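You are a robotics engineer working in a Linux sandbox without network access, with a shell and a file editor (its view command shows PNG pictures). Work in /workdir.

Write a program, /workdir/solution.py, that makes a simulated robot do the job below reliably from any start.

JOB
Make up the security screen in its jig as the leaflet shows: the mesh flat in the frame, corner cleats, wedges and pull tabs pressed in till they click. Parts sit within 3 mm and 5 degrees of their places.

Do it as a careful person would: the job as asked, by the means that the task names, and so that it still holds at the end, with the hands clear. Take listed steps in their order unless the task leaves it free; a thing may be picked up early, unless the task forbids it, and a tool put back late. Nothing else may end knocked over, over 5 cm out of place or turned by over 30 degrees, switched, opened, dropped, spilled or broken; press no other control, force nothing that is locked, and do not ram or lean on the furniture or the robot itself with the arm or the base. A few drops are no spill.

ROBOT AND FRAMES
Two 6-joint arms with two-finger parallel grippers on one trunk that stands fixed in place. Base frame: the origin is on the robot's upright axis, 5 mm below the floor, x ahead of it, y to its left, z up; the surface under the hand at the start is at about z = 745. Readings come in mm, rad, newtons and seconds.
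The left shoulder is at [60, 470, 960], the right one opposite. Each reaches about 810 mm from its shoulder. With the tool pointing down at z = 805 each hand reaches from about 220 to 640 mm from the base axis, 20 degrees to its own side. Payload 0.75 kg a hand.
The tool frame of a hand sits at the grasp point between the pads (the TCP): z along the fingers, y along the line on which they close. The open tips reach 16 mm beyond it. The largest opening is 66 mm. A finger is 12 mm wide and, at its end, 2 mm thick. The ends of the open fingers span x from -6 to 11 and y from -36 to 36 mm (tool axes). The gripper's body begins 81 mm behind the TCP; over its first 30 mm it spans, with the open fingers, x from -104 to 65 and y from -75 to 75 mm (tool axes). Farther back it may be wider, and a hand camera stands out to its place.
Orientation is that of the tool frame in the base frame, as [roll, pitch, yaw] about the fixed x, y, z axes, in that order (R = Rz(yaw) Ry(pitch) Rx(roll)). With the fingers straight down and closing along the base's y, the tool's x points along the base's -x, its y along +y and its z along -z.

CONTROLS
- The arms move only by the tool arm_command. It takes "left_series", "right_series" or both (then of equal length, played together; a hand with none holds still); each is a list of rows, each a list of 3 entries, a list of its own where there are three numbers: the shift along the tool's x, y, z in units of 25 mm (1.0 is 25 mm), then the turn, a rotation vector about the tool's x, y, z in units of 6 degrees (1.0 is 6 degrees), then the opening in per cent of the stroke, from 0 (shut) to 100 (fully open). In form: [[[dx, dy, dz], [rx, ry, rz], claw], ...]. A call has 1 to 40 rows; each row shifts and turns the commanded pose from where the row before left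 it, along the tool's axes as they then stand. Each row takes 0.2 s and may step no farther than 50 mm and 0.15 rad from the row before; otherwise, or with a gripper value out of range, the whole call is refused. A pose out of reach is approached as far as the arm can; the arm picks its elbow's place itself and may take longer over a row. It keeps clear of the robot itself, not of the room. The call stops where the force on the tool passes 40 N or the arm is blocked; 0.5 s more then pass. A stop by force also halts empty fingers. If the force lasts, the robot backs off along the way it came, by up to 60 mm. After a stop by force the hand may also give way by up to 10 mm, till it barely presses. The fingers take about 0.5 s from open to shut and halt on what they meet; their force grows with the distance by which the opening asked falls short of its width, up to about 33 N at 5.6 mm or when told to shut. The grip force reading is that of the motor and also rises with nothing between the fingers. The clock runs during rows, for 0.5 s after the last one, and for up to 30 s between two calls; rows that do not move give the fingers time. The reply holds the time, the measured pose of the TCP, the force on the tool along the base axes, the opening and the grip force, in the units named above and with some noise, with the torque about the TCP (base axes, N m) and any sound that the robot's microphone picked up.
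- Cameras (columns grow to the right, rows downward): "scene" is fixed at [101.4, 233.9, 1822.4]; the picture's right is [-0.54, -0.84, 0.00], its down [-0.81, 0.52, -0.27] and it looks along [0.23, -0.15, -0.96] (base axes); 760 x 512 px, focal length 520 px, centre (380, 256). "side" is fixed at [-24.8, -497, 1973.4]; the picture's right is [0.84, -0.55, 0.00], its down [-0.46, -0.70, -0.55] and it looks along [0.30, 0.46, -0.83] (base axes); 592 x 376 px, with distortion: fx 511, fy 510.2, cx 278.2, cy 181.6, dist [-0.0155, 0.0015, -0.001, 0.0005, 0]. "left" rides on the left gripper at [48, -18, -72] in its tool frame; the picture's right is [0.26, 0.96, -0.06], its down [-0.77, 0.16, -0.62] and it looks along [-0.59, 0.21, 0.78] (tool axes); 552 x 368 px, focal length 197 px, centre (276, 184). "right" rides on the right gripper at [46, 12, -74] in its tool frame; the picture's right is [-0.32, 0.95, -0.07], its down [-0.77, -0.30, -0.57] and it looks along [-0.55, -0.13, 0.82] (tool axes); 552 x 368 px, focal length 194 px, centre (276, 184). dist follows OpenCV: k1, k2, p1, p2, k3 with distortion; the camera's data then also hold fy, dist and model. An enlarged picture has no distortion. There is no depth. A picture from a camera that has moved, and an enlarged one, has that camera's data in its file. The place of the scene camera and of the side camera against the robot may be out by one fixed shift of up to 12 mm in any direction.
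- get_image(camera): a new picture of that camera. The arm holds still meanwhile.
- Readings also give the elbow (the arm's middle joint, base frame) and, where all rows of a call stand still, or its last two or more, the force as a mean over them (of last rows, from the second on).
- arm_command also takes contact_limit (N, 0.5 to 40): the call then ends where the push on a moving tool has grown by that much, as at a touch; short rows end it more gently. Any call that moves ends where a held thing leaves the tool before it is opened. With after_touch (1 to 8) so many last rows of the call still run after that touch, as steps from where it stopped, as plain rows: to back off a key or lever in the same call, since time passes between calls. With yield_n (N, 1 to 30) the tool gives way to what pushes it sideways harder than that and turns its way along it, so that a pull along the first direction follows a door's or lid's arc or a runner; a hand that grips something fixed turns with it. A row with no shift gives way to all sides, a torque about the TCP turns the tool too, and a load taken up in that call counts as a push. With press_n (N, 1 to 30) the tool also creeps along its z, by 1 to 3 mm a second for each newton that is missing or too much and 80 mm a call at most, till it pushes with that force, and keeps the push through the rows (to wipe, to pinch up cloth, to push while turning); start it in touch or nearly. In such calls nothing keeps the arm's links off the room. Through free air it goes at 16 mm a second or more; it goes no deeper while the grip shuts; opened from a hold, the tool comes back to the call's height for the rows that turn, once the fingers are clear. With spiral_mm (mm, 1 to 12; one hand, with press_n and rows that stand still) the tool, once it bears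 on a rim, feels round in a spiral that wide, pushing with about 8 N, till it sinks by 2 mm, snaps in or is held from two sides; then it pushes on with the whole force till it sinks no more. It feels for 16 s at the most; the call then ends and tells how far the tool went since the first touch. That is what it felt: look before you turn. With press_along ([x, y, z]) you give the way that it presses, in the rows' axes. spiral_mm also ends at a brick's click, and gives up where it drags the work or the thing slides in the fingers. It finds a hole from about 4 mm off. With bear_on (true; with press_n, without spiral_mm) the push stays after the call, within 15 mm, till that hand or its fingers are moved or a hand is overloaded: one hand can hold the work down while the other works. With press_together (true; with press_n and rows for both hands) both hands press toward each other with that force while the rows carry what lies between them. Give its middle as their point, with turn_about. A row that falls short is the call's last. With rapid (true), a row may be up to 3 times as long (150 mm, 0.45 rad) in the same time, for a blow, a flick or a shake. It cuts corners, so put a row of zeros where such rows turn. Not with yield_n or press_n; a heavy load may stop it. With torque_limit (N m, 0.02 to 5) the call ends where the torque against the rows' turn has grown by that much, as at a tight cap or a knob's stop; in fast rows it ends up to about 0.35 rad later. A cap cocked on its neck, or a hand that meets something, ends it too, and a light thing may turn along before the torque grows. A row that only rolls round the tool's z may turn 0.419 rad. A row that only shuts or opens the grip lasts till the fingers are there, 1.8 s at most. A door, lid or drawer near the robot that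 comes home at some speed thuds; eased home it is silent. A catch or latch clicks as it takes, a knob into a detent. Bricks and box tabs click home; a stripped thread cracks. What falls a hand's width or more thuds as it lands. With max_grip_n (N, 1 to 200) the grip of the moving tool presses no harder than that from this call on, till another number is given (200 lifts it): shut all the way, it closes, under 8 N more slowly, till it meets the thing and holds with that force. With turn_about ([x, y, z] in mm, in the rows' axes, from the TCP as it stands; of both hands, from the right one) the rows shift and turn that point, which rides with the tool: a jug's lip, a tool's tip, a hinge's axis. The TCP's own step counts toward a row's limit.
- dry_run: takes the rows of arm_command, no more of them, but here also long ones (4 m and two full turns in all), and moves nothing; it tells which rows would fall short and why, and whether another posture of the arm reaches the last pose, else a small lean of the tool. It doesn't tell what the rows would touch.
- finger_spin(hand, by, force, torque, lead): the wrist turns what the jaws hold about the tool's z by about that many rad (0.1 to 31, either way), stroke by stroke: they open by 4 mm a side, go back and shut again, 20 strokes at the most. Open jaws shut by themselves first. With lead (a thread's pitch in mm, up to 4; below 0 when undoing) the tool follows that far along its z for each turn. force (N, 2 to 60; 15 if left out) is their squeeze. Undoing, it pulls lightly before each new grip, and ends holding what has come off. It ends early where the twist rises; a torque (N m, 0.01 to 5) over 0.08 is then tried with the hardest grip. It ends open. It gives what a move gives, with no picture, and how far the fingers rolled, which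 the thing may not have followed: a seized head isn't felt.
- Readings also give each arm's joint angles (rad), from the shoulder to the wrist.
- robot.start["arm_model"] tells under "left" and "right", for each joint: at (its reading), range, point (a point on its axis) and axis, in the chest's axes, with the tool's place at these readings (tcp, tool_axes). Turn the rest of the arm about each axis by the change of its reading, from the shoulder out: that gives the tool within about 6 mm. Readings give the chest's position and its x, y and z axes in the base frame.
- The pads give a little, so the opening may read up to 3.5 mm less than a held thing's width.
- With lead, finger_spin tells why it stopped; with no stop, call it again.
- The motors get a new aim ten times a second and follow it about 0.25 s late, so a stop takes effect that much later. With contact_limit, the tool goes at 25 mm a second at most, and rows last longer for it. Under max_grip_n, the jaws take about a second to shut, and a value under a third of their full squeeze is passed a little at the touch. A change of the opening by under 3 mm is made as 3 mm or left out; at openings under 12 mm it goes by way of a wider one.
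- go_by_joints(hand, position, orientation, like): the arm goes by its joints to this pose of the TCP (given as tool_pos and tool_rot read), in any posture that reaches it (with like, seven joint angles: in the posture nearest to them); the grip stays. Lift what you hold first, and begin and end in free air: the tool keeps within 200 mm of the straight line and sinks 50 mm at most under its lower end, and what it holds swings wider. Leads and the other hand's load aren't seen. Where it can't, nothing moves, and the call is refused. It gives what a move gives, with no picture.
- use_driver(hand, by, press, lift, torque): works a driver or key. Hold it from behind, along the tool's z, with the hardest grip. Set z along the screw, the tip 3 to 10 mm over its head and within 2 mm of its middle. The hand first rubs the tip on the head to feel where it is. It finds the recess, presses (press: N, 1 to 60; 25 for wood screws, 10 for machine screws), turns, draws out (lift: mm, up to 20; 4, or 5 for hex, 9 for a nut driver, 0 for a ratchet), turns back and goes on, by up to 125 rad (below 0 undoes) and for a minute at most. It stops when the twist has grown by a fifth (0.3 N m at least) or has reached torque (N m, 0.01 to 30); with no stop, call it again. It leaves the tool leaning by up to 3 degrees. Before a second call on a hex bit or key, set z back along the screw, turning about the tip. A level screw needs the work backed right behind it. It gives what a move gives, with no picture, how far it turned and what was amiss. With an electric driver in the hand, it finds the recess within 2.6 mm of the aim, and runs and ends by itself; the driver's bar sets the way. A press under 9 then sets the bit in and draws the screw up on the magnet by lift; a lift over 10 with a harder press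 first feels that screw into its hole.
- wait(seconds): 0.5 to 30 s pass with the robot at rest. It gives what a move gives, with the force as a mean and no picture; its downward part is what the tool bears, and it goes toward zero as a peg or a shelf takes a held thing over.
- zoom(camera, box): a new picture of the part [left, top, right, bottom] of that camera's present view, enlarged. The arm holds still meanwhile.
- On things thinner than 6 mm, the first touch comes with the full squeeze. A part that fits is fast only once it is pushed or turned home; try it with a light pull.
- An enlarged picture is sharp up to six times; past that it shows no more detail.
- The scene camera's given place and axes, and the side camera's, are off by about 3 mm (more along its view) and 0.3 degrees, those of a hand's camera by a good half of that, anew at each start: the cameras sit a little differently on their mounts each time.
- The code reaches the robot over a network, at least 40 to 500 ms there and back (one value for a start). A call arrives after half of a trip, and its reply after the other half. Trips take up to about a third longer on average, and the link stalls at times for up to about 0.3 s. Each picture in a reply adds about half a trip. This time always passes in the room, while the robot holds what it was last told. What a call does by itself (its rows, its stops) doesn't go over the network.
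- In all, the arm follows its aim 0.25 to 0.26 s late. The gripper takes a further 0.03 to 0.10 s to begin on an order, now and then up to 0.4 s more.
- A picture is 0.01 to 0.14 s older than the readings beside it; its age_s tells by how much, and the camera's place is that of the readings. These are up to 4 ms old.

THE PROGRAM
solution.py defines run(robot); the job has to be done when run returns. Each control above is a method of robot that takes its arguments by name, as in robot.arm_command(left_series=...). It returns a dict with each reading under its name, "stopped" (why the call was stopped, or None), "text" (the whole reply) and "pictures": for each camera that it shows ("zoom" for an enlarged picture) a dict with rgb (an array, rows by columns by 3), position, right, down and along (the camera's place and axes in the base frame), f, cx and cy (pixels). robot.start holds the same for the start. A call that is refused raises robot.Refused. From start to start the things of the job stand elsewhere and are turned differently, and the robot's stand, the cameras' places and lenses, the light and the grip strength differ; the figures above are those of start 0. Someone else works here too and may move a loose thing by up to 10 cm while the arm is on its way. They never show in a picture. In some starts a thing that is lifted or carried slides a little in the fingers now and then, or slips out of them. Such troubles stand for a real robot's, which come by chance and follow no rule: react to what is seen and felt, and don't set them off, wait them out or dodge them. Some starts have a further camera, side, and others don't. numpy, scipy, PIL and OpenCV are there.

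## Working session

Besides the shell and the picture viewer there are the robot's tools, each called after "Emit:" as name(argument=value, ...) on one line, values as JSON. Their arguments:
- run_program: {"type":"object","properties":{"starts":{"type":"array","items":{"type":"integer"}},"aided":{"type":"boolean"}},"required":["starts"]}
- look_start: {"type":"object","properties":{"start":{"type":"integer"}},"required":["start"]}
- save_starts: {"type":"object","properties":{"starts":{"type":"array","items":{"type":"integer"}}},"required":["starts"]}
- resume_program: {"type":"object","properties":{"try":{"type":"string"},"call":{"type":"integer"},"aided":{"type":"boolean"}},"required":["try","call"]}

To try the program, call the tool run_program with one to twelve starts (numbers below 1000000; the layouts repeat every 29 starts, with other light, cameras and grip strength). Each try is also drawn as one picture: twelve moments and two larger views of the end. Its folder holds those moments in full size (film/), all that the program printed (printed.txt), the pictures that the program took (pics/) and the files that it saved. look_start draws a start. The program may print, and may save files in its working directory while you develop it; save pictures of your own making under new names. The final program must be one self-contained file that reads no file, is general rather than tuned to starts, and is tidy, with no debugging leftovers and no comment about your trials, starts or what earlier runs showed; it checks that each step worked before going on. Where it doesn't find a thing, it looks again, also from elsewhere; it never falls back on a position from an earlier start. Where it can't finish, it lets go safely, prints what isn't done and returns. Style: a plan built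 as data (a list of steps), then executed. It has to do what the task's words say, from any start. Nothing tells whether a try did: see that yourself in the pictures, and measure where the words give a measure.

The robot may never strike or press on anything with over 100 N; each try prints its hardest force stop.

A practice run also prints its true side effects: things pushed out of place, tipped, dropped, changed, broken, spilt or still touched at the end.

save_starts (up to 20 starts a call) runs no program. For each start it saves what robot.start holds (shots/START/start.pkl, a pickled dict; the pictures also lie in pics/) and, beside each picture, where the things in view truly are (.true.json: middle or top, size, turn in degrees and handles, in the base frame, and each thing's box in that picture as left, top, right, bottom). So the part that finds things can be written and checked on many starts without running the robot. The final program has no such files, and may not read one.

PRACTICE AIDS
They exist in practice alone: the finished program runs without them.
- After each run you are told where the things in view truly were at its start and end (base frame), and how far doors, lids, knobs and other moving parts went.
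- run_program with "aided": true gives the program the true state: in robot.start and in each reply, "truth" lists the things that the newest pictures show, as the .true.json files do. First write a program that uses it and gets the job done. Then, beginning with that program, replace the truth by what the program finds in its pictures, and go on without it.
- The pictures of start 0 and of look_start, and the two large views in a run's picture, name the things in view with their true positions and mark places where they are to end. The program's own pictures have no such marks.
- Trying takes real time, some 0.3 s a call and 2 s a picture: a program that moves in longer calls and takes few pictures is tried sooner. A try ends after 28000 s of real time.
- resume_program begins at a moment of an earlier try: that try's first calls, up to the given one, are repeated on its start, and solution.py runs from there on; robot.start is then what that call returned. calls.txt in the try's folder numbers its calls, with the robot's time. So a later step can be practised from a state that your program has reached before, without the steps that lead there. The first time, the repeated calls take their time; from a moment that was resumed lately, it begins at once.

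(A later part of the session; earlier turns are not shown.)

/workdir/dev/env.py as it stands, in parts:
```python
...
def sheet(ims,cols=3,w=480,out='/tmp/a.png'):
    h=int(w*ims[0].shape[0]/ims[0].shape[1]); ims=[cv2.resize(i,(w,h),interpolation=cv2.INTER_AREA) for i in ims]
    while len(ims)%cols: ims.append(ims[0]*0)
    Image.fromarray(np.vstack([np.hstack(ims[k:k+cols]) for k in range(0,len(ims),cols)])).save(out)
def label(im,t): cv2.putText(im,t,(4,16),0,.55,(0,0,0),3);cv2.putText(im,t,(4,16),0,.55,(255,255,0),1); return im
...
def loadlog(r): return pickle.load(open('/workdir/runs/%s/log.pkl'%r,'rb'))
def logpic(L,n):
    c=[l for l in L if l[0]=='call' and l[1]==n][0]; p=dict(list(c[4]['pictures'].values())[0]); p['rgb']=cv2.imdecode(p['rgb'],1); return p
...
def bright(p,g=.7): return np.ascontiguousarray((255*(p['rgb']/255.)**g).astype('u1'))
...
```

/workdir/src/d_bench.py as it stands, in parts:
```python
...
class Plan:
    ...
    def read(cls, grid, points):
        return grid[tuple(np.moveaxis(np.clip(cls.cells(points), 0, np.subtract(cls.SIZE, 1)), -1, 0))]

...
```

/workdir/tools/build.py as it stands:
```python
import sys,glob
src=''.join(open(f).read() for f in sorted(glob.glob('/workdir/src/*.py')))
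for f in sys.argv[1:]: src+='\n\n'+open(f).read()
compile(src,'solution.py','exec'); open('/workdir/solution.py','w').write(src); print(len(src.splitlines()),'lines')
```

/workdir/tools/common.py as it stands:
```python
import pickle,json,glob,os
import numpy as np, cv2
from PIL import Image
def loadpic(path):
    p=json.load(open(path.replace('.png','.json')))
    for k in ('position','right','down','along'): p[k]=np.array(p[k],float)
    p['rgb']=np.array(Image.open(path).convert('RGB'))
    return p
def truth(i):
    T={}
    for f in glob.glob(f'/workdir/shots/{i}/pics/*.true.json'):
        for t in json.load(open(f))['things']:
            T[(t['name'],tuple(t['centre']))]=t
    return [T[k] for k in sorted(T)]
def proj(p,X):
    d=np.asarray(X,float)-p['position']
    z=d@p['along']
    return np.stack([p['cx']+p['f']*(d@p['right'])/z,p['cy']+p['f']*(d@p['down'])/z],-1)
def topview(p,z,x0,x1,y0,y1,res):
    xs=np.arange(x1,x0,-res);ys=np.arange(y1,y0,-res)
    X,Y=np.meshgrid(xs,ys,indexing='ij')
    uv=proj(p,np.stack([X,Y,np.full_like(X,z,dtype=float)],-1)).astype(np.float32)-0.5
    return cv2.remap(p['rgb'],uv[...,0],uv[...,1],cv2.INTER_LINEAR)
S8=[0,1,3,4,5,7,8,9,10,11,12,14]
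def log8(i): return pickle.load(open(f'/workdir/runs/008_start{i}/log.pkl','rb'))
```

```bash
cd /workdir && python3 tools/build.py; python3 tools/show.py 033_start193 0 330 n | grep -v "watch_load\|out of reach" | cut -c1-170 | head -60; echo; python3 tools/show.py 033_start192 0 1700 n | grep  "STEP\|PRINT\|stopped" | cut -c1-150
```

```text
2372 lines
0 STEP 0 far long bar
44    survey lb1.7[513 426 749] lb1.5[593 261 749]
63    pick w 33.5 in hand [ 0.7 -0.1  0.5  0.   0.4  0.1]
70    lower [ 1.3  0.3  0.4 -0.2 -0.  -0.1]
72    relay left cost 13.7 at [ 0. 17.  2.] z [0. 0.] to [444.7 146.3 748.6]
92   ! pick the long bar was missed by the fingers
92   ! seat the long bar was missed by the fingers
92 PRINT far long bar: the long bar was missed by the fingers
120    survey lb1.5[593 261 749] lb1.2[465 149 749]
133   ! pick the long bar was missed by the fingers
133   ! seat the long bar was missed by the fingers
133 PRINT far long bar: the long bar was missed by the fingers
140    survey lb1.6[595 261 749] lb1.4[480 151 749]
150    pick w 33.5 in hand [-1.4 -0.2  0.2 -0.2  0.4  0. ]
155    lower [ 0.7 -0.5 -0.3 -0.2 -0.2 -0.3]
157    relay left cost 17.9 at [-18.9  17.    2.9] z [10.  0.] to [445.5 145.7 748.6]
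170   ! pick the long bar was missed by the fingers
170   ! seat the long bar was missed by the fingers
170 PRINT far long bar: the long bar was missed by the fingers
198    survey lb1.6[595 261 749] lb1.1[454 153 749]
205   ! pick the long bar lies otherwise than it seemed to
205   ! seat the long bar lies otherwise than it seemed to
205 PRINT far long bar: the long bar lies otherwise than it seemed to
209    survey lb1.6[595 261 749] lb1.4[456 147 755]/21
218 arm_command stopped in row 4 (left hand): the held thing left the tool; the commanded pose is now the measured one ['stopped in row 4 (left hand): the held thing left
218   ! pick the long bar slipped out of the fingers
218   ! relay the long bar slipped out of the fingers
218 PRINT far long bar: the long bar slipped out of the fingers
236    survey lb1.6[595 261 749] lb1.1[461 151 749]
248   ! pick the long bar was missed by the fingers
248   ! seat the long bar was missed by the fingers
248 PRINT far long bar: the long bar was missed by the fingers
266    survey lb1.6[596 261 749] lb1.3[480 150 749]
277    pick w 33.5 in hand [ 0.2  0.1 -0.7  0.5 -0.2 -0.6]
283    lower [-1.2 -0.1  0.2  0.2 -0.1  0.3]
285    relay left cost 20.3 at [-18.9  17.    4.9] z [-35.   0.] to [505.3  -6.2 766.4]
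298    pick w 33.5 in hand [-0.2 -0.4  2.2 -0.1  0.3  0.1]
308    lower [  3.3  -2.6  12.1 -34.3  -0.7  -0.6]
310    press 6.0 False
314    review True [  0.2   1.    7.6 -25.9   0.6   1.4] TRUE d[9 2 0] tilt 13 vs 26
314    seat right cost 16.3 at [-35.9  17.    3.7] z [20.  0.] off [  0.2   1.    7.6 -25.9   0.6   1.4] click False
316   ! pick the right arm does not reach that far
316   ! seat the right arm does not reach that far
316 PRINT far long bar: the right arm does not reach that far

0 STEP 0 far long bar
47 PRINT far long bar: the left arm does not reach that far
138 STEP 1 near long bar
173 STEP 2 left short bar
211 STEP 3 right short bar
260 STEP 4 far left cleat
309 STEP 5 far right cleat
358 arm_command stopped in row 2 (right hand): the force on the tool passed its limit at 44 N (the readings are from after the stop); the commanded po
373 arm_command stopped in row 2 (right hand): the force on the tool passed its limit at 42 N (the readings are from after the stop); the commanded po
388 STEP 6 near right cleat
427 STEP 7 near left cleat
463 STEP 8 mesh
553 STEP 9 far long wedge
752 arm_command stopped in row 2 (left hand): the force on the tool passed its limit at 42 N (the readings are from after the stop); the commanded pos
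793 PRINT far long wedge: the long wedge is not where it was put
849 PRINT far long wedge: the long wedge lies otherwise than it seemed to
925 arm_command stopped in row 2 (left hand): the force on the tool passed its limit at 46 N (the readings are from after the stop); the commanded pos
958 arm_command stopped in row 2 (left hand): the force on the tool passed its limit at 47 N (the readings are from after the stop); the commanded pos
972 PRINT far long wedge: the long wedge was missed by the fingers
1106 PRINT far long wedge: the long wedge was missed by the fingers
1230 STEP 10 near long wedge
1286 STEP 11 right short wedge
1352 STEP 12 left short wedge
1437 STEP 13 left pull tab
1470 PRINT left pull tab: the tab was missed by the fingers
1543 STEP 14 right pull tab
1616 PRINT The screen is made up.
```

```bash
cd /workdir && python3 tools/show.py 033_start192 0 138 n | grep -v "watch_load" | cut -c1-150 | tail -22; python3 tools/show.py 033_start192 553 800 n | cut -c1-150 | grep -v "watch_load" | head -70;  python3 tools/show.py 033_start193 73 92 nmvc | cut -c1-150
```

```text
0 STEP 0 far long bar
34    survey lb1.6[676 377 749] lb1.8[543 299 749]
47   ! pick the left arm does not reach that far
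47   ! seat the left arm does not reach that far
47 PRINT far long bar: the left arm does not reach that far
51    survey lb1.6[676 377 749] lb1.8[544 299 749]
60    pick w 34.2 in hand [ 1.2 -0.   0.4 -0.5 -0.1 -0. ]
66    lower [ 1.3  1.  -0.2  0.2 -0.2  0. ]
68    relay left cost 10.0 at [ 0.  17.4  2.9] z [-10.   0.] to [458.6  25.8 766.9]
90    pick w 34.2 in hand [-0.3  0.3  2.7 -0.4 -0.7 -1.3]
106    lower [  2.4  -1.1   6.  -28.4   4.7  -0.7]
108    press 6.0 False
112    review True [ 0.2 -3.5  0.2  0.3  0.1  0.4] TRUE d[9 0 7] tilt 12 vs 0
112    seat right cost 6.4 at [-36.7  17.4   4.9] z [35.  0.] off [ 0.2 -3.5  0.2  0.3  0.1  0.4] click False
123    pick w 34.4 in hand [ -0.7   2.    4.9 -21.8   1.2  -0.5]
132    lower [ -1.5  -0.2   5.9 -20.7   0.7   0.3]
134    press 6.0 False
138    review True [-0.5 -0.7 -0.6  0.3  0.4  0.8] TRUE d[ 9 -5  7] tilt 11 vs 0
138    seat left cost 9.1 at [36.7 17.4 11.7] z [-28. -22.] off [-0.5 -0.7 -0.6  0.3  0.4  0.8] click False
138 STEP 1 near long bar
553    watch_sheet [-1.5  1.   1.3 -0.   0.  -0.2] [1.7 1.3]
553 STEP 9 far long wedge
554    survey lw1.5[ 472 -300  758] lw1.5[ 432 -306  758]
567    pick w 14.2 in hand [ 3.4 -0.8  1.5  0.8 -3.  -1.3]
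602    lower [-3.2  1.5  5.6 20.8  0.8 -0.2]
625    press 6.0 False
631    review True [-0.3 -1.   5.4  0.7  0.8 -0.2] TRUE d[10  1  1] tilt 2 vs 1
631    seat right cost 11.1 at [53.1  0.  11.4] z [-35.   0.] off [-0.3 -1.   5.4  0.7  0.8 -0.2] click False
642    pick w 15.0 in hand [-0.7 -1.2  4.1 13.9 -0.3 -0.1]
661    lower [ 0.7  0.2  1.3 12.7 -0.3  0.4]
687    press 6.0 False
693    review True [-2.3 -0.   3.9 -1.1  1.2  0.2] TRUE d[ 9 -5  1] tilt 0 vs 2
693    seat left cost 9.2 at [-53.1   0.   11.8] z [41. 11.] off [-2.3 -0.   3.9 -1.1  1.2  0.2] click False
702    pick w 14.2 in hand [-1.3 -0.7  1.5 14.  -0.   0.3]
713    lower [-0.4  0.5  1.3 10.3 -0.1  0. ]
735    press 6.0 False
741    review True [-0.   0.2  0.2  0.  -0.   0. ] TRUE d[ 8 -1  9] tilt 20 vs 0
741    seat left cost 9.4 at [-53.1   0.   11.8] z [41. 11.] off [-0.   0.2  0.2  0.  -0.   0. ] click False
747    touch 1.5
752 arm_command stopped in row 2 (left hand): the force on the tool passed its limit at 42 N (the readings are from after the stop); the commanded pos
752    press 30.0 False
754    review False [ 0.  0. -0.  0.  0.  0.] TRUE d[ 5 -5  8] tilt 49 vs 0
765    touch 6.6
772    press 33.0 False
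774    review False [ 0.  0. -0.  0.  0.  0.] TRUE d[ 6 -3 10] tilt 90 vs 0
787    touch 8.2
791    press 36.0 False
793    review False [ 0.  0. -0.  0.  0.  0.] TRUE d[-8 -1  9] tilt 180 vs 0
793 PRINT far long wedge: the long wedge is not where it was put
73 travel.park.follow l 26 112.8 [190.4, 655.8, 1039.8] F [2.0, 3.1, 1.7] w 41.4
75 arrive.arrive.follow r 26 119.4 [431.4, -164.7, 863.0] F [0.7, -0.3, 2.0] w 65.9
75 arrive [ 0.9  0.1 -0.4 -0.2 -0.2 -0. ] lag [ 4 -8  1 11 -4 -2]
76    look.learn 0.69/225 [-6.3  3.1  2.3 -3.8 -2.4  2.5]
76    learn_fingers.learn 0.77/134 [ 0.6  0.9 -0.7  0.2  0.2 -0.1]
77 arrive.arrive.follow r 15 123.4 [437.2, -86.1, 836.2] F [0.3, 0.5, 2.3] w 65.9
77 arrive [-0.9  0.  -1.2 -0.3  0.2 -0.1] lag [  2  -9   1  16  -5 -17]
78    look.learn 0.69/289 [-2.1  0.6 -1.5 -1.  -0.2 -0.2]
78    learn_fingers.learn 0.89/136 [ 0.1 -0.1 -0.1  0.3  0.1 -0.1]
79 arrive.arrive.follow r 26 129.5 [493.1, -176.8, 838.4] F [0.3, -1.0, 1.3] w 65.9
79 arrive [-0.2 -0.4 -2.1  0.2  0.3 -0. ] lag [  5 -10  -2  -5   0   2]
80    look.learn 0.64/187 [ 2.   2.1  0.3  0.3 -0.7  0.1]
80    learn_fingers.learn 0.80/133 [-0.  -0.2 -0.1  0.2  0.1 -0. ]
81 arrive.arrive.follow r 17 133.8 [488.1, -102.2, 834.7] F [0.3, 0.1, 2.0] w 65.9
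81 arrive [-0.3  0.  -0.5 -0.1  0.1  0. ] lag [  4 -10  -1  -4  -3   3]
82    look.learn 0.67/311 [-1.2  1.  -0.2  0.1 -0.2  0.4]
82    learn_fingers.learn 0.88/140 [ 0.  -0.  -0.1  0.2  0.   0. ]
83 arrive.arrive.follow r 27 140.0 [476.8, -127.4, 827.4] F [0.2, 0.4, 1.5] w 65.9
83 arrive [0.5 1.2 0.5 0.3 0.  0.1] lag [  5 -11   4   6  -3  -8]
84    look.learn 0.72/309 [-0.5  0.6 -0.  -0.2 -0.   0.1]
84    learn_fingers.learn 0.81/128 [0.  0.  0.1 0.2 0.1 0. ]
85 arrive.arrive.follow r 19 144.5 [407.1, 116.9, 804.6] F [1.8, 2.0, 2.3] w 44.9
85 arrive [-0.  -0.8 -2.3 -0.5 -0.1 -0.1] lag [  3 -15   5   4  -9  -3]
86    look.learn 0.78/167 [-2.4 -1.8 -2.4  0.   0.1  0.2]
86    refind.learn 0.75/291 [-0.7  1.5 -0.9  0.1 -0.4  0.3]
87 arrive.arrive.follow r 6 146.6 [416.7, 117.2, 784.0] F [0.1, 1.1, 2.1] w 44.9
87 arrive [-0.9 -0.8 -0.4 -0.2  0.2 -0.1] lag [  3 -11   1   0 -11  -2]
88    look.learn 0.79/176 [-0.1 -0.4  0.2  0.  -0.   0. ]
88    refind.learn 0.73/294 [-0.1 -0.1  0.4 -0.1 -0.  -0. ]
89 glide.glide.follow r 3 148.1 [421.7, 118.4, 772.8] F [-6.5, -12.8, 6.2] w 44.9
89 glide [  7.8  -0.  -12.9] err [-2.8  1.8  2.1  0.  -0.   0.3]
90 new.pick.sink r 1 148.9 [421.9, 119.4, 773.0] F [-2.8, -4.1, 5.0] w 44.9
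91 new.pick.sink r 1 149.6 [422.0, 119.5, 773.0] F [-8.0, -12.4, 9.2] w 44.9
92 new.pick.grip r 2 150.8 [417.9, 123.1, 770.0] F [-4.7, -6.1, 4.6] w 0.0
92   ! pick the long bar was missed by the fingers
92   ! seat the long bar was missed by the fingers
92 PRINT far long bar: the long bar was missed by the fingers
```

```bash
cd /workdir && cat tools/pics.py | head -20; for r in "622 631" "684 693" "732 741"; do python3 tools/show.py 033_start192 $r nvc | cut -c1-130; echo; done; cat > /tmp/t3.py <<'E'
exec(open('/workdir/dev/env.py').read())
L=loadlog('033_start192'); sheet([label(bright(logpic(L,n),.55),str(n)) for n in (626,631,693,736,741,138)],3,500)
E
python3 /tmp/t3.py
```

```text
exec(open('/workdir/dev/env.py').read())
L=loadlog(sys.argv[1]); N=[n for a in sys.argv[2].split(',') for n in picnums(L,int(a.split('-')[0]),int(a.split('-')[-1]))]
cols=int(sys.argv[3]) if len(sys.argv)>3 else 3
sheet([label(bright(logpic(L,n)),str(n)) for n in N],cols,min(552,1500//cols))
622 enter.drag.follow r 1 1023.0 [591.6, -52.3, 782.6] F [-0.1, 10.2, 7.7] w 14.4
623 enter.drag.follow r 1 1023.8 [592.1, -52.8, 782.2] F [-11.7, -6.2, 10.2] w 14.4
624 push_in.new.press r 2 1024.7 [591.9, -53.0, 782.2] F [1.0, 1.3, 15.6] w 14.4
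625 push_in.new.press r 3 1025.9 [592.0, -52.7, 782.1] F [-6.8, -2.9, 10.8] w 14.4
625    press 6.0 False
626    watch_load TRUE d[8 3 5] tilt 19 vs 21
627 seat.stand_up.grip r 2 1027.1 [593.0, -53.4, 780.3] F [-1.2, 0.5, 6.9] w 18.6
628 glide.glide.follow r 2 1028.2 [596.6, -52.1, 780.3] F [-14.5, -8.3, 4.8] w 18.6
628 glide [ 6.2  0.1 -0. ] err [-3.   1.7  0.2 -0.4 -0.1  0.9]
629 seat.release.follow r 2 1029.2 [597.7, -52.5, 781.4] F [-8.2, -5.1, 3.0] w 26.4
630 glide.glide.follow r 4 1030.5 [588.0, -54.3, 807.5] F [13.4, 6.0, -3.4] w 26.8
630 glide [-11.  -1.  30.] err [ 1.3 -0.8 -4.  -0.2 -0.1 -0. ]
631    review True [-0.3 -1.   5.4  0.7  0.8 -0.2] TRUE d[10  1  1] tilt 2 vs 1
631    seat right cost 11.1 at [53.1  0.  11.4] z [-35.   0.] off [-0.3 -1.   5.4  0.7  0.8 -0.2] click False

684 enter.drag.follow l 1 1109.1 [596.8, 56.2, 788.1] F [11.5, -15.8, 5.1] w 14.2
685 enter.drag.follow l 1 1110.2 [597.0, 56.0, 787.5] F [13.3, -9.1, 4.1] w 14.2
686 push_in.new.press l 2 1111.2 [597.0, 56.0, 787.5] F [6.5, -5.7, 9.6] w 14.2
687 push_in.new.press l 3 1112.3 [597.1, 56.0, 787.5] F [-2.9, -1.3, 5.1] w 14.2
687    press 6.0 False
688    watch_load TRUE d[ 7 -1  4] tilt 13 vs 16
689 seat.stand_up.grip l 2 1114.0 [597.6, 57.1, 787.9] F [-3.5, 0.2, 6.8] w 17.9
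690 glide.glide.follow l 2 1115.0 [599.9, 55.5, 787.9] F [-12.8, 6.5, 5.1] w 17.5
690 glide [ 5.4  0.3 -0. ] err [-3.2 -1.9  0.   0.   0.2 -0.7]
691 seat.release.follow l 2 1116.0 [601.5, 56.1, 788.8] F [4.4, -1.8, 3.2] w 25.5
692 glide.glide.follow l 4 1117.3 [590.5, 56.2, 813.0] F [11.3, -6.4, -4.3] w 25.5
692 glide [-8.2 -0.1 30.9] err [-2.8  0.1 -6.7  0.6  0.2 -0.4]
693    review True [-2.3 -0.   3.9 -1.1  1.2  0.2] TRUE d[ 9 -5  1] tilt 0 vs 2
693    seat left cost 9.2 at [-53.1   0.   11.8] z [41. 11.] off [-2.3 -0.   3.9 -1.1  1.2  0.2] click False

732 enter.drag.follow l 2 1168.3 [594.4, 62.3, 796.6] F [-6.5, -5.1, 10.1] w 14.2
733 enter.drag.follow l 1 1169.0 [594.5, 62.4, 796.6] F [-8.9, 3.7, 10.7] w 14.2
734 push_in.new.press l 2 1170.0 [594.2, 62.3, 796.5] F [-3.0, 0.2, 16.8] w 14.2
735 push_in.new.press l 3 1171.2 [594.2, 62.3, 796.5] F [-0.4, -0.4, 9.7] w 14.2
735    press 6.0 False
736    watch_load TRUE d[ 7 -1  5] tilt 9 vs 13
737 seat.stand_up.grip l 2 1172.4 [591.8, 64.5, 787.6] F [4.7, -3.5, 5.4] w 18.1
738 glide.glide.follow l 2 1173.4 [593.9, 63.3, 787.8] F [-13.2, 6.3, 5.6] w 18.2
738 glide [ 5.   0.7 -0. ] err [-3.  -1.9  0.2  0.3  0.1 -0.7]
739 seat.release.follow l 2 1174.3 [595.1, 63.5, 788.2] F [6.7, -3.8, 4.7] w 26.4
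740 glide.glide.follow l 4 1175.7 [589.0, 63.2, 816.4] F [13.4, -6.6, -3.7] w 26.2
740 glide [-6.2  0.1 31.4] err [ 0.1 -0.4 -3.1  0.2 -0.5 -0.5]
741    review True [-0.   0.2  0.2  0.  -0.   0. ] TRUE d[ 8 -1  9] tilt 20 vs 0
741    seat left cost 9.4 at [-53.1   0.   11.8] z [41. 11.] off [-0.   0.2  0.2  0.  -0.   0. ] click False
```

View /tmp/a.png

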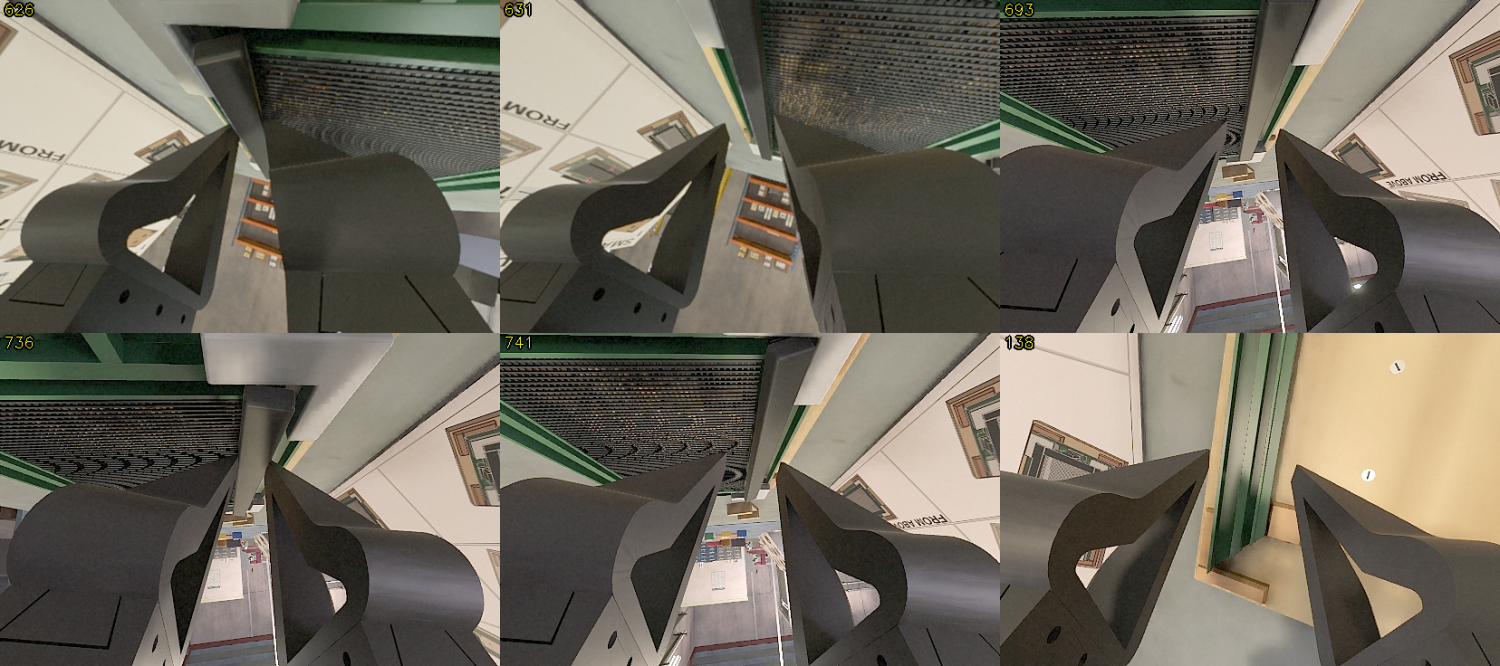

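```bash
cd /workdir && wc -l src/*.py && cat src/g_plan.py
```

```text
    97 src/a_geom.py
   215 src/b_shape.py
   326 src/c_match.py
   411 src/d_bench.py
   120 src/e_kin.py
   232 src/f_arm.py
   408 src/g_plan.py
   563 src/h_work.py
  2372 total
# ---------------------------------------------------------------- choosing grips, ways and resting places

# pose: of the tool in the part's frame; opening: before the fingers shut; depth: of the fingertips below the top;
# dig: how much lower the hand is sent, so that a fingertip bears on what the part lies on; square: the pose unrolled;
# steeper: how much steeper than usual the hand stays as it takes and lays the mesh, to keep clear of things behind it.
Grip = namedtuple('Grip', 'pose width opening depth cost dig square steeper', defaults=(0.0, None, (0.0, 0.0)))
Hold = namedtuple('Hold', 'cost arm grip pose')
Move = namedtuple('Move', 'cost arm thing grip goal manner')
COST = operator.attrgetter('cost')
RELAY_COST = 2.0
BITE, STEEP, SLOPE, STEEPER = 14.0, 40 * DEG, 17 * DEG, np.array([0, 7, 14, 21]) * DEG
GAPES = (28.0, 23.0, 18.0, 13.0)
# Ways through the air, the plainest first: the height at the ends, and how far the arm is raised and folded midway.
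ARCHES = ((55, 0, 0), (85, 0, 0), (55, 0.15, 0), (130, 0, 0), (55, 0, 0.25), (85, 0, 0.25), (130, 0, 0.25),
          (85, 0.22, 0), (55, 0, 0.5), (85, 0, 0.5), (130, 0, 0.5), (85, 0.22, 0.25), (130, 0.3, 0),
          (130, 0.5, 0), (130, 0.7, 0))
WEDGE_SPOTS = {'long wedge': (0, 25, 55, 70, 90, 103.5), 'short wedge': (0, 12, 25, 45, 57)}  # The last is the end.
# To right a wedge: its roll as it lies and as it is let go, the tool's roll, and the grip's place, width, room and dig.
WEDGE_ROLLS = ((49, 0, 35, (-1.6, 3.0), 16, 11, 3.4), (90, 58, 0, (-3.5, 11.3), 8, 7, 1.0), (180, 130, 0, (0, 8.3), 6, 7, 1.0))


def both_ways(*values):
    return (0, *(way * value for value in values for way in SIDES))


def pinches(spots, width, depth, rolls=(0,), yaw=0.0, leans=both_ways(10, 20, 28, 35, 41, 46, 50), room=11.0,
            spare=0.0, dig=0.0):
    """Grips across a part; a spot is the point between the fingertips, at their least height, with its cost."""
    grips = []
    for (*spot, cost), lean, flip in itertools.product(spots, leans, (0, np.pi)):
        poses = [shift(spot + (max(width / 2 * np.sin(abs(roll) * DEG), spare) + 5 * np.sin(abs(lean) * DEG)) * Z)
                 @ turn(yaw * Z) @ turn(roll * DEG * X) @ turn(lean * DEG * Y) @ turn(flip * Z) @ DOWN @ shift(-TIP)
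                 for roll in rolls]
        camera_low = max(0, -poses[0][2, 0])
        cost += (lean / 45) ** 2 + 2 * camera_low ** 2
        grips += [Grip(pose, width, width + room, depth, cost + abs(roll) / 6, dig, poses[0])
                  for pose, roll in zip(poses, rolls)]
    return grips


def spots_along(offsets, y, z, lever):
    return [(way * x, y, z, (x / lever) ** 2) for x in offsets for way in SIDES[:1 + bool(x)]]


def near_an_end(grips, half):
    """Makes those grips on a wedge dearer in which the hand's camera does not see an end from close by."""
    ends = [max(apply(inv(grip.pose), [(half, 0, 15), (-half, 0, 15)]).tolist()) - HAND_CAMERA for grip in grips]
    return [grip._replace(cost=grip.cost + 1.5 * (np.arctan2(x, z) > 2 * DEG)) for grip, (x, _, z) in zip(grips, ends)]


@functools.lru_cache(maxsize=None)
def upright_grips(name, scale):
    """The grips on a part that stands as it does in the screen."""
    if 'bar' in name:
        offsets = scale * np.array((0, 20, 38, 52, 64, 75) if 'long' in name else (0, 14, 30, 46))
        grips = pinches(spots_along(offsets, BAR_WIDTH / 2 * scale, 2.0, 42), BAR_WIDTH * scale, 12 * scale,
                        (*both_ways(6, 11, 15), -20, -25, -31))
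        return [grip._replace(cost=grip.cost + 45 * grip.pose[2, 1] ** 4) for grip in grips]
    rolls = both_ways(7, 14)
    if 'wedge' in name:
        *offsets, half = scale * np.array(WEDGE_SPOTS[name])
        grips = pinches(spots_along(offsets, 0, 6.8 * scale, 70), 16 * scale, 8 * scale, both_ways(7, 14, 20, 25), spare=2.0)
        return near_an_end([grip._replace(cost=grip.cost + 45 * grip.pose[2, 1] ** 2) for grip in grips], half)
    if name == 'cleat':
        spots = [(x * scale, 7.75 * scale, 7.6 * scale, ((x - 22) / 25) ** 2) for x in (25, 33, 41)]
        return [grip for legs, yaw in ((spots, 0), ([(y, x, z, cost) for x, y, z, cost in spots], np.pi / 2))
                for grip in pinches(legs, 15 * scale, 8 * scale, rolls, yaw, spare=2.0)]
    return [grip for width, yaw, cost in ((7, 0, 0), (26, np.pi / 2, 0.3))
            for grip in pinches([(0, 0, 16 * scale, cost)], width * scale, 13 * scale, rolls, yaw)]


def toppled_grips(kind, pose, scale):
    """For a tab or wedge on its side: the face it lies on, grips to carry it, grips to roll it on, and how far to."""
    roll = np.arctan2(pose[2, 1], pose[2, 2]) / DEG
    if kind.name == 'tab':
        faces = (90, 0)
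        sets = [pinches([(0, -aside * scale, 1.5, 0)], 26 * scale, 13 * scale, yaw=np.pi / 2, leans=leans, room=14)
                for aside, leans in ((9.0, (0, -15, -30)), (6.5, (-33, -38, -42, -46)))]
    else:
        *faces, tilt, place, width, room, dig = min(WEDGE_ROLLS, key=lambda row: abs(row[0] - roll))
        *offsets, half = scale * np.array(WEDGE_SPOTS[kind.name])
        spots = spots_along(offsets, *np.multiply(place, scale), 70 if width > 8 else 35)
        sets = [pinches(spots, width * scale, 18 - place[1], [angle], room=room, dig=dig) for angle in (0, tilt)]
        sets = [near_an_end(grips, half) if tilt else grips for grips in sets]
    before, after = rolled(*faces)
    frame = inv(lying(kind.shape, before, 0, 0, 0, 0))
    sets = [[grip._replace(pose=frame @ grip.pose, square=frame @ grip.pose) for grip in grips] for grips in sets]
    return before, *sets, after


def wide_grips(kind, pose):
    """For a part that lies awry: how to lay it down, and roomy grips from above at several depths."""
    roll = np.arctan2(pose[2, 1], pose[2, 2]) / DEG
    before, face = rolled(roll, roll - np.clip(roll, -33, 33) * (kind.tint != DIM))
    frame = lying(kind.shape, before, 0, 0, 0, 0)
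    x, y, z = apply(frame, kind.shape.corners).max(0)
    offsets, width, yaw = ([0], 2 * x, np.pi / 2) if kind.name == 'tab' else (x * np.array((0, 0.25, 0.5, 0.75)), 2 * y, 0)
    spots = [(*spot, cost + spot[2] / 4) for height in (1, 4.5, 8) for *spot, cost in spots_along(offsets, 0, height, 50)]
    return face, [grip._replace(pose=inv(frame) @ grip.pose, cost=grip.cost + 30 / room, dig=-1.5)
                  for room in (24, 13) for grip in pinches(spots, width, z, (0, 12, -12), yaw, room=room)]


def top_spots(kind):
    """Where the fingertips may press on a part, with the costs."""
    x, y, z = kind.shape.high
    if kind.name == 'cleat':
        return [(x * a, y * b, z, 0) for a, b in ((0.18, 0.18), (0.6, 0.16), (0.16, 0.6))]
    if kind.name == 'mesh':
        return [(a, b, z, (a * a + b * b) / 50 ** 2) for a in (0, 25, -25, 50, -50) for b in (0, 20, -20)]
    offsets = [0] if kind.name == 'tab' else x * np.array((0, 0.35, 0.7))
    rims = [(a, y * share, z, cost + 3) for a, _, _, cost in spots_along(offsets, 0, z, 70) for share in (0.1, 0.85)]
    return spots_along(offsets, kind.shape.middle[1], z, 70) + rims * ('bar' in kind.name)


def touches(spots, opening=0.0):
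    """Ways to set the lowest corners of the fingertips down on the spots; shut fingers may also lean sideways."""
    grips = [grip for yaw in range(0, 180, 20) for grip in pinches(spots, 0.0, 0.0, yaw=yaw * DEG, room=opening)]
    grips += [grip._replace(cost=grip.cost - 3.5) for yaw in range(0, 360, 15) if not opening
              for grip in pinches(spots, 0.0, 0.0, (30, 37, 44, 50), yaw * DEG, [0], 0.0)]
    return [grip._replace(pose=shift(5 * np.sign(grip.pose[2, 0].round(3)) * grip.pose[:3, 0] * (1, 1, 0)) @ grip.pose,
                          dig=2.5) for grip in grips]


@functools.lru_cache(maxsize=None)
def sheet_grips(shape):
    """Grips on the faces of the mesh, best where it juts out farthest from its rest; over a cleat it's let go higher."""
    (x, y, z), grips = shape.high, []
    shares, swings = both_ways(0.4, 0.62, 0.8), both_ways(18, 28, 36, 43, 50)
    spots = [(x, y * share, 180, 0) for share in shares] + [(x * share, y, 270, 3) for share in shares]
    for (*spot, inward, cost), swing, flip, way in itertools.product(spots, swings, SIDES, (0, np.pi)):
        pose = (turn(way * Z) @ shift(*spot, z / 2) @ turn((inward + swing) * DEG * Z) @ turn(np.pi / 2 * Y)
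                @ turn(flip * np.pi / 2 * Z) @ shift(BITE * Z - TIP))
        cost += (inv(pose)[0, 3] / 60) ** 2 + (swing / 70) ** 2
        if (np.abs(apply(pose, TIP)[:2]) < (x - 7, y - 7)).all():
            grips += [Grip(pose, z, GAPES[0] + 16, 0.0, cost - dig / 9, dig) for dig in (0, -4.5, -9)]
    return grips


def sheet_path(body, grip, in_frame):
    """Tool poses from outside a lying sheet's edge to where the lower finger has tilted the sheet into the grip.

    The gripper is too broad to lie level this near the table, so it starts steeply and flattens as the edge rises.
    """
    flat = body.pose @ grip.pose
    edge, way = apply(flat, TIP - BITE * Z), unit(flat[:3, 2] * (1, 1, 0))
    beyond, axis = (corners_of(body) - edge) @ way, np.cross(Z, way)
    steeper = grip.steeper[in_frame]
    lever, lift, slope, slant = ((beyond.max(), 13 - grip.dig, SLOPE + steeper, 0.0) if in_frame
                                 else (beyond.mean() + 45, 0.0, SLOPE, steeper))
    path = [shift((1 - share) * lift * Z) @ turn(share * slope * axis, edge + lever * way)
            @ turn(((1 - share) * (STEEP + steeper / 2) + share * slant) * axis, edge)
            @ shift((gape - grip.width) / 2 * Z) @ flat for share, gape in zip(np.linspace(0, 1, len(GAPES)), GAPES)]
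    return [shift(-28 * way) @ path[0], *path]


def strain(arm, poses):
    """How awkward these tool poses are for the arm; infinite out of its reach, or with the gripper on the table."""
    joints = arm.calibration.joints(poses)
    room = np.ones((*joints.shape[:-1], 7))
    room[..., :6] = np.minimum(joints - JOINT_LOW, JOINT_HIGH - joints) / (0.4, 0.17, 0.45, 1.4, 0.25, 0.6)
    room[..., 6] = (poses[..., 2, :3] @ GRIPPER.corners.T).min(-1) + poses[..., 2, 3] > TABLE_HEIGHT + 6
    near = (room > 0.1).all(-1) & (poses[..., 0, 3] < 420)
    if near.any():
        room[near, 6] = (plinth_room(arm.side, joints[near]) - 3) / 20
    room = np.clip(room, 0.1, 1)
    return np.where((room > 0.1).all(-1), ((1 - room) ** 2 * (0.8 + 0.4 / room)).sum(-1), np.inf)


def hand_fits(pose, opening, obstacles):
    """Whether the gripper keeps clear of the obstacles, and the fingers can shut without meeting one."""
    return (gap(Body(GRIPPER, pose), obstacles, 8.0) > 6.0
            and gap(Body(jaws_shape(round(opening)), pose), obstacles, 8.0) > -1.0)


def alike(kind, pose):
    """The poses that look the same as this one."""
    return [pose, pose @ HALF_TURN][:1 + kind.symmetric]


def cheapest(options):
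    return min(filter(None, options), key=COST, default=None)


def wary(grips, shunned):
    """Makes those grips dearer that are like the ones that have given trouble."""
    return [grip._replace(cost=grip.cost + sum(stride(grip.pose, bad) < 90 for bad in shunned)) for grip in grips]


def holds(arms, poses, grips, obstacles, room=1.0):
    """Yields the ways to hold a thing that has one of the poses, best first, with this much more opening."""
    found, table = [], np.array([grip.pose for grip in grips])
    for arm, pose in itertools.product(arms, poses) if grips else ():
        found += [Hold(cost + grip.cost, arm, grip, pose) for cost, grip in zip(strain(arm, pose @ table), grips)]
    for hold in sorted(found, key=COST)[:400]:
        if hold.cost < np.inf and hand_fits(hold.pose @ hold.grip.pose, hold.grip.opening + room, obstacles):
            yield hold


def direct(bench, arm, thing, grips, seat):
    """The best move with which the arm takes the thing straight to its seat.

    A part turns flat to the pads anyway, so it is taken square if that can be done, and only tilted at its seat.
    """
    obstacles = bench.bodies(thing)
    takes = np.array([(grip.square, grip.pose) for grip in grips])
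    costs = strain(arm, thing.pose @ takes.reshape(-1, 4, 4)).reshape(-1, 2) / 2 + (0, 0.7)
    grips = [grip._replace(cost=grip.cost + pair.min(), square=poses[pair.argmin()])
             for grip, poses, pair in zip(grips, takes, costs) if pair.min() < np.inf]
    return next((Move(cost, arm, thing, grip._replace(pose=grip.square), goal, 'seat')
                 for cost, _, grip, goal in holds([arm], alike(thing.kind, seat), grips, obstacles, -4.0)
                 if hand_fits(thing.pose @ grip.square, grip.opening + 1, obstacles)), None)


def relay(bench, arms, thing, grips, face, later, manner='relay'):
    """The best move that lays the thing down on the face, such that one of the later holds can take it there."""
    obstacles = bench.bodies(thing)
    first = list(itertools.islice(holds(arms, [thing.pose], grips, obstacles), 240))
    first = first[:20] + first[20::5]
    places, crowding = bench.free_places(thing, face) if first and later else ([], [])
    if not len(places):
        return None
    costs = [np.array([hold.cost + strain(hold.arm, places @ hold.grip.pose) / 2 for hold in group])
             for group in (first, later)]
    if manner == 'tumble':
        costs[0] += [strain(hold.arm, places @ shift((0, 42, 20) @ face[:3, :3]) @ hold.grip.pose) / 2 for hold in first]
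    bounds, best = crowding + costs[0].min(0) + costs[1].min(0), None

    def fitting(group, column, place):
        order = [k for k in np.argsort(column)[:8] if column[k] < np.inf]
        return next(((column[k], group[k]) for k in order
                     if hand_fits(place @ group[k].grip.pose, group[k].grip.opening + 3, obstacles)), (np.inf, None))

    for k in np.argsort(bounds)[:600]:
        if bounds[k] + RELAY_COST + 0.2 > (best.cost if best else 1e9):
            break
        (cost, hold), (more, _) = (fitting(group, table[:, k], places[k]) for group, table in zip((first, later), costs))
        cost += more + crowding[k] + RELAY_COST
        if cost < (best.cost if best else np.inf):
            best = Move(cost, hold.arm, thing, hold.grip, places[k], manner)
    return best


def put_aside(bench, move):
    """A move that ends this one by laying its thing down wherever that is easy."""
    _, arm, thing, grip, *_ = move
    face = min(thing.kind.faces, key=lambda face: np.linalg.norm((face - arm.pose @ arm.load_in_tool)[2, :3]))
    places, crowding = bench.free_places(thing, face)
    costs = crowding + strain(arm, places @ inv(arm.load_in_tool)) if len(places) else []
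    for k in np.argsort(costs)[:300]:
        if costs[k] < np.inf and hand_fits(places[k] @ inv(arm.load_in_tool), grip.opening, bench.bodies(thing)):
            return move._replace(goal=places[k])
    raise Trouble(f'there is no room for the {thing.kind.name}')


def haul(bench, arms, thing, grips, onward=0.0):
    """The best move that drags the thing by its top to where it is easier to take, at this cost from there on."""
    def awkwardness(pose):
        later = next(holds([hold.arm], [pose], grips[::3], obstacles, 5.0), None)
        return later.cost if later else 15 + abs(np.linalg.norm((pose[:3, 3] - SHOULDERS[hold.arm.side])[:2]) - 450) / 30

    obstacles, shape, spots, frame = bench.bodies(thing), thing.kind.shape, top_spots(thing.kind), np.eye(4)
    if thing.pose[2, 2] < 0.95:
        spots, frame = [(*thing.middle[:2], corners_of(thing.body)[:, 2].max() - 1.5, 0)], inv(thing.pose)
    tops = [grip._replace(pose=frame @ grip.pose) for grip in touches(spots)]
    hold = next(holds(arms, [thing.pose], tops, obstacles), None)
    if not hold:
        return None
    fixed = bench.bodies(*(other for other in bench.things if not other.seated and other.kind.name not in UNDRAWN))
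    moves, present, margin = [], awkwardness(thing.pose), min(bench.from_edge(thing.middle), 50)
    for angle in range(0, 360, 30):
        way, cost = turn(angle * DEG * Z)[:3, 0], hold.cost + 2 * RELAY_COST + onward
        for length in range(15, 100, 15):
            goal = shift(length * way) @ thing.pose
            if (gap(Body(shape, shift(3 * Z) @ goal), fixed) < 2 or bench.from_edge(thing.middle + length * way) < margin
                    or strain(hold.arm, goal @ hold.grip.pose) == np.inf or not hand_fits(goal @ hold.grip.pose, 0, fixed)):
                break
            cost += 0.1 + 4 * (gap(Body(shape, shift(3 * Z) @ goal), obstacles) < 2)
            then = awkwardness(goal) if length % 30 == 0 else np.inf
            if then < present - 0.5:
                moves.append(Move(cost + then, hold.arm, thing, hold.grip, goal, 'haul'))
    return cheapest(moves)


def clearing(bench, arms, shape, seat):
    """A move that draws the mesh back on its rest, if it juts out over the way into this seat."""
    for mesh in bench.loose('mesh'):
        if min(gap(Body(shape, shift(height * Z) @ seat), [mesh.body]) for height in (0, 8)) < 7:
            hold = next(holds(arms, [mesh.pose], touches(top_spots(mesh.kind)[:1], 45), bench.bodies(mesh)), None)
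            away = shift(16 * unit((mesh.pose - seat)[:3, 3] * (1, 1, 0)))
            return hold and Move(hold.cost, hold.arm, mesh, hold.grip, away @ mesh.pose, 'haul')
    return None


def part_move(bench, arms, things, seat, shunned):
    """The best move that takes one of the things to the seat, or nearer to that; None if there is none."""
    def options(thing):
        """Yields the thing's moves, the more roundabout ones later."""
        if thing.pose[2, 2] > 0.85 or kind.tint != DIM:
            yield cheapest(direct(bench, arm, thing, grips, seat) for arm in arms)
            yield relay(bench, arms, thing, grips, np.eye(4), seating)
            yield haul(bench, arms, thing, grips, seating[0].cost) if thing.pose[2, 2] > 0.95 else rescue(thing)
            return
        thing.pose = max(alike(kind, thing.pose), key=lambda pose: pose[2, 1])
        face, carrying, rolling, next_face = toppled_grips(kind, thing.pose, bench.scale)
        last_roll = rolling and next_face[2, 2] > 0.9
        at_once = last_roll and kind.name != 'tab'
        yield cheapest(direct(bench, arm, thing, wary(rolling, shunned), seat) for arm in arms if at_once)
        yield relay(bench, arms, thing, wary(rolling, shunned), next_face,
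                    *((seating, 'relay') if last_roll else (rolling_on(next_face), 'tumble')))
        worthwhile = not moves or kind.name == 'tab' and not thing.handled
        yield worthwhile and relay(bench, arms, thing, wary(carrying, shunned), face, rolling_on(face))

    def rolling_on(pose):
        """The holds that roll a thing on after it has been let go in this pose and has sunk onto a face."""
        face, _, rolling, _ = toppled_grips(kind, pose, bench.scale)
        return [Hold(grip.cost + RELAY_COST, arm, grip._replace(pose=inv(pose) @ face @ grip.pose), None)
                for arm in arms for grip in rolling]

    def rescue(thing):
        face, wide = wide_grips(kind, thing.pose)
        again = [Hold(grip.cost, arm, grip, None) for arm in arms for grip in sorted(wide, key=COST)[:2]]
        return relay(bench, arms, thing, wary(wide, shunned), face, again, 'rescue')

    kind, moves = things[0].kind, []
    urgent = (cheapest(rescue(thing) for thing in things if thing.unclear)
              or len(shunned) < 3 and clearing(bench, arms, kind.shape, seat))
    if urgent:
        return urgent
    grips = wary(upright_grips(kind.name, bench.scale), shunned)
    seating = list(itertools.islice(holds(arms, alike(kind, seat), grips, bench.bodies(*things), -4.0), 120))
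    if not seating:
        return None
    seating = seating[:20] + seating[20::5]
    for detours, found in enumerate(zip(*map(options, things)), 1):
        moves += filter(None, found)
        if moves and cheapest(moves).cost < seating[0].cost + detours * (RELAY_COST + 0.8):
            break
    return (cheapest(moves) or cheapest(map(rescue, things))
            or cheapest(haul(bench, arms, thing, wide_grips(kind, thing.pose)[1]) for thing in things))


def sheet_move(bench, arms, things, seat, shunned):
    """The best move that takes the mesh to its seat; None if there is none."""
    def approach(arm, grip, body, in_frame):
        """The cost, extra steepness and last pose of the best path to where the sheet lies."""
        paths = np.array([sheet_path(body, grip._replace(steeper=(extra, extra)), in_frame) for extra in STEEPER])
        costs = strain(arm, paths.reshape(-1, 4, 4)).reshape(len(paths), -1).max(1) + STEEPER / (18 * DEG)
        opening = GAPES[0] if in_frame else grip.opening
        return next(((costs[k], STEEPER[k], paths[k, -1]) for k in np.argsort(costs) if costs[k] < np.inf
                     and all(hand_fits(pose, opening, bench.bodies(thing)) for pose in paths[k])), None)

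    (thing,), best = things, None
    for grip, arm in itertools.product(sorted(wary(sheet_grips(thing.kind.shape), shunned), key=COST), arms):
        taking = (not best or grip.cost < best.cost) and approach(arm, grip, thing.body, False)
        for goal in alike(thing.kind, seat) if taking else ():
            laying = approach(arm, grip, Body(thing.kind.shape, goal), True)
            if laying:
                costs, steeper, ends = map(np.array, zip(taking, laying))
                sway = np.linalg.norm((arm.calibration.tool(arm.joints_for(ends).mean(0)) - ends.mean(0))[2, :3])
                cost = grip.cost + costs.sum() + 20 * sway ** 2
                best = cheapest([best, Move(cost, arm, thing, grip._replace(steeper=tuple(steeper)), goal, 'spread')])
    return best


def attitude(move):
    """The goal of the load, tilted as little as the arm's reach asks for, given how it now sits in the fingers."""
    _, arm, thing, grip, goal, _ = move
    tip, corners = apply(goal @ inv(arm.load_in_tool), TIP), apply(goal, thing.kind.shape.corners)
    tip[2] = corners[:, 2].min()
    angles, axes = both_ways(0.4, 1.2, 2.9, 5, 7.5, 10, 13, 16, 20, 24, 28, 33), DEG * turn(heading(goal) * Z)[:3, :2]
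    tilts = np.array([turn(axes @ pair, tip) for pair in itertools.product(angles, angles)])
    tilts = tilts[strain(arm, tilts @ goal @ inv(arm.load_in_tool)) < min(strain(arm, goal @ grip.pose), 2.5) + 2]
    if not len(tilts):
        raise Trouble(f'the arm cannot get the {thing.kind.name} there as it is held')
    tilt = min(tilts, key=lambda tilt: np.ptp((apply(tilt, corners) - corners)[:, 2]))
    return shift((corners - apply(tilt, corners))[:, 2].max() * Z) @ tilt @ goal


def viewpoint(arm, point, height):
    """A tool pose this high above the point from which the hand's camera sees it."""
    x, y = (point - SHOULDERS[arm.side])[:2]
    out = np.clip(np.hypot(x, y) + 20, 250, 600)
    return (shift(*SHOULDERS[arm.side][:2], point[2] + height) @ turn(np.arctan2(y, x) * Z) @ shift(out * X)
            @ turn(-max(out - 520, 0) / 400 * Y) @ DOWN)


def route(arm, goal, obstacles):
    """The lowest way through the air to above the goal, as legs for the arm."""
    carried = [Body(GRIPPER, np.eye(4)), Body(finger_shape(round(max(arm.width, arm.opening))), np.eye(4))]
    carried += [Body(arm.load.kind.shape, arm.load_in_tool)] if arm.load else []

    def lowest(pose):
        return min(apply(pose, corners_of(body))[:, 2].min() for body in carried) - TABLE_HEIGHT

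    def room(pose):
        return min(lowest(pose) - 15, *(gap(Body(shape, pose @ place), obstacles) for shape, place in carried))

    trials = []
    for rank, (height, hump, fold) in enumerate(ARCHES):
        up, over = (arm.joints_for(shift(max(height - lowest(pose), 0) * Z) @ pose) for pose in (arm.pose, goal))
        middle = np.clip((up + over) / 2 + (0, -0.6 * fold - hump, fold, 0, -0.4 * fold, 0), JOINT_LOW, JOINT_HIGH)
        samples = np.vstack([np.linspace(up, middle, 8), np.linspace(middle, over, 8)[1:]])
        least = min(plinth_room(arm.side, samples).min() + 10, *(room(arm.calibration.tool(joints)) for joints in samples))
        trials.append((min(least, 15) - 0.4 * rank, up, middle, over))
        if least > 15:
            break
    _, up, middle, over = max(trials, key=lambda trial: trial[0])
    return [(up, Arm.BRISK), (middle, Arm.FAST), (over, Arm.FAST)]
```

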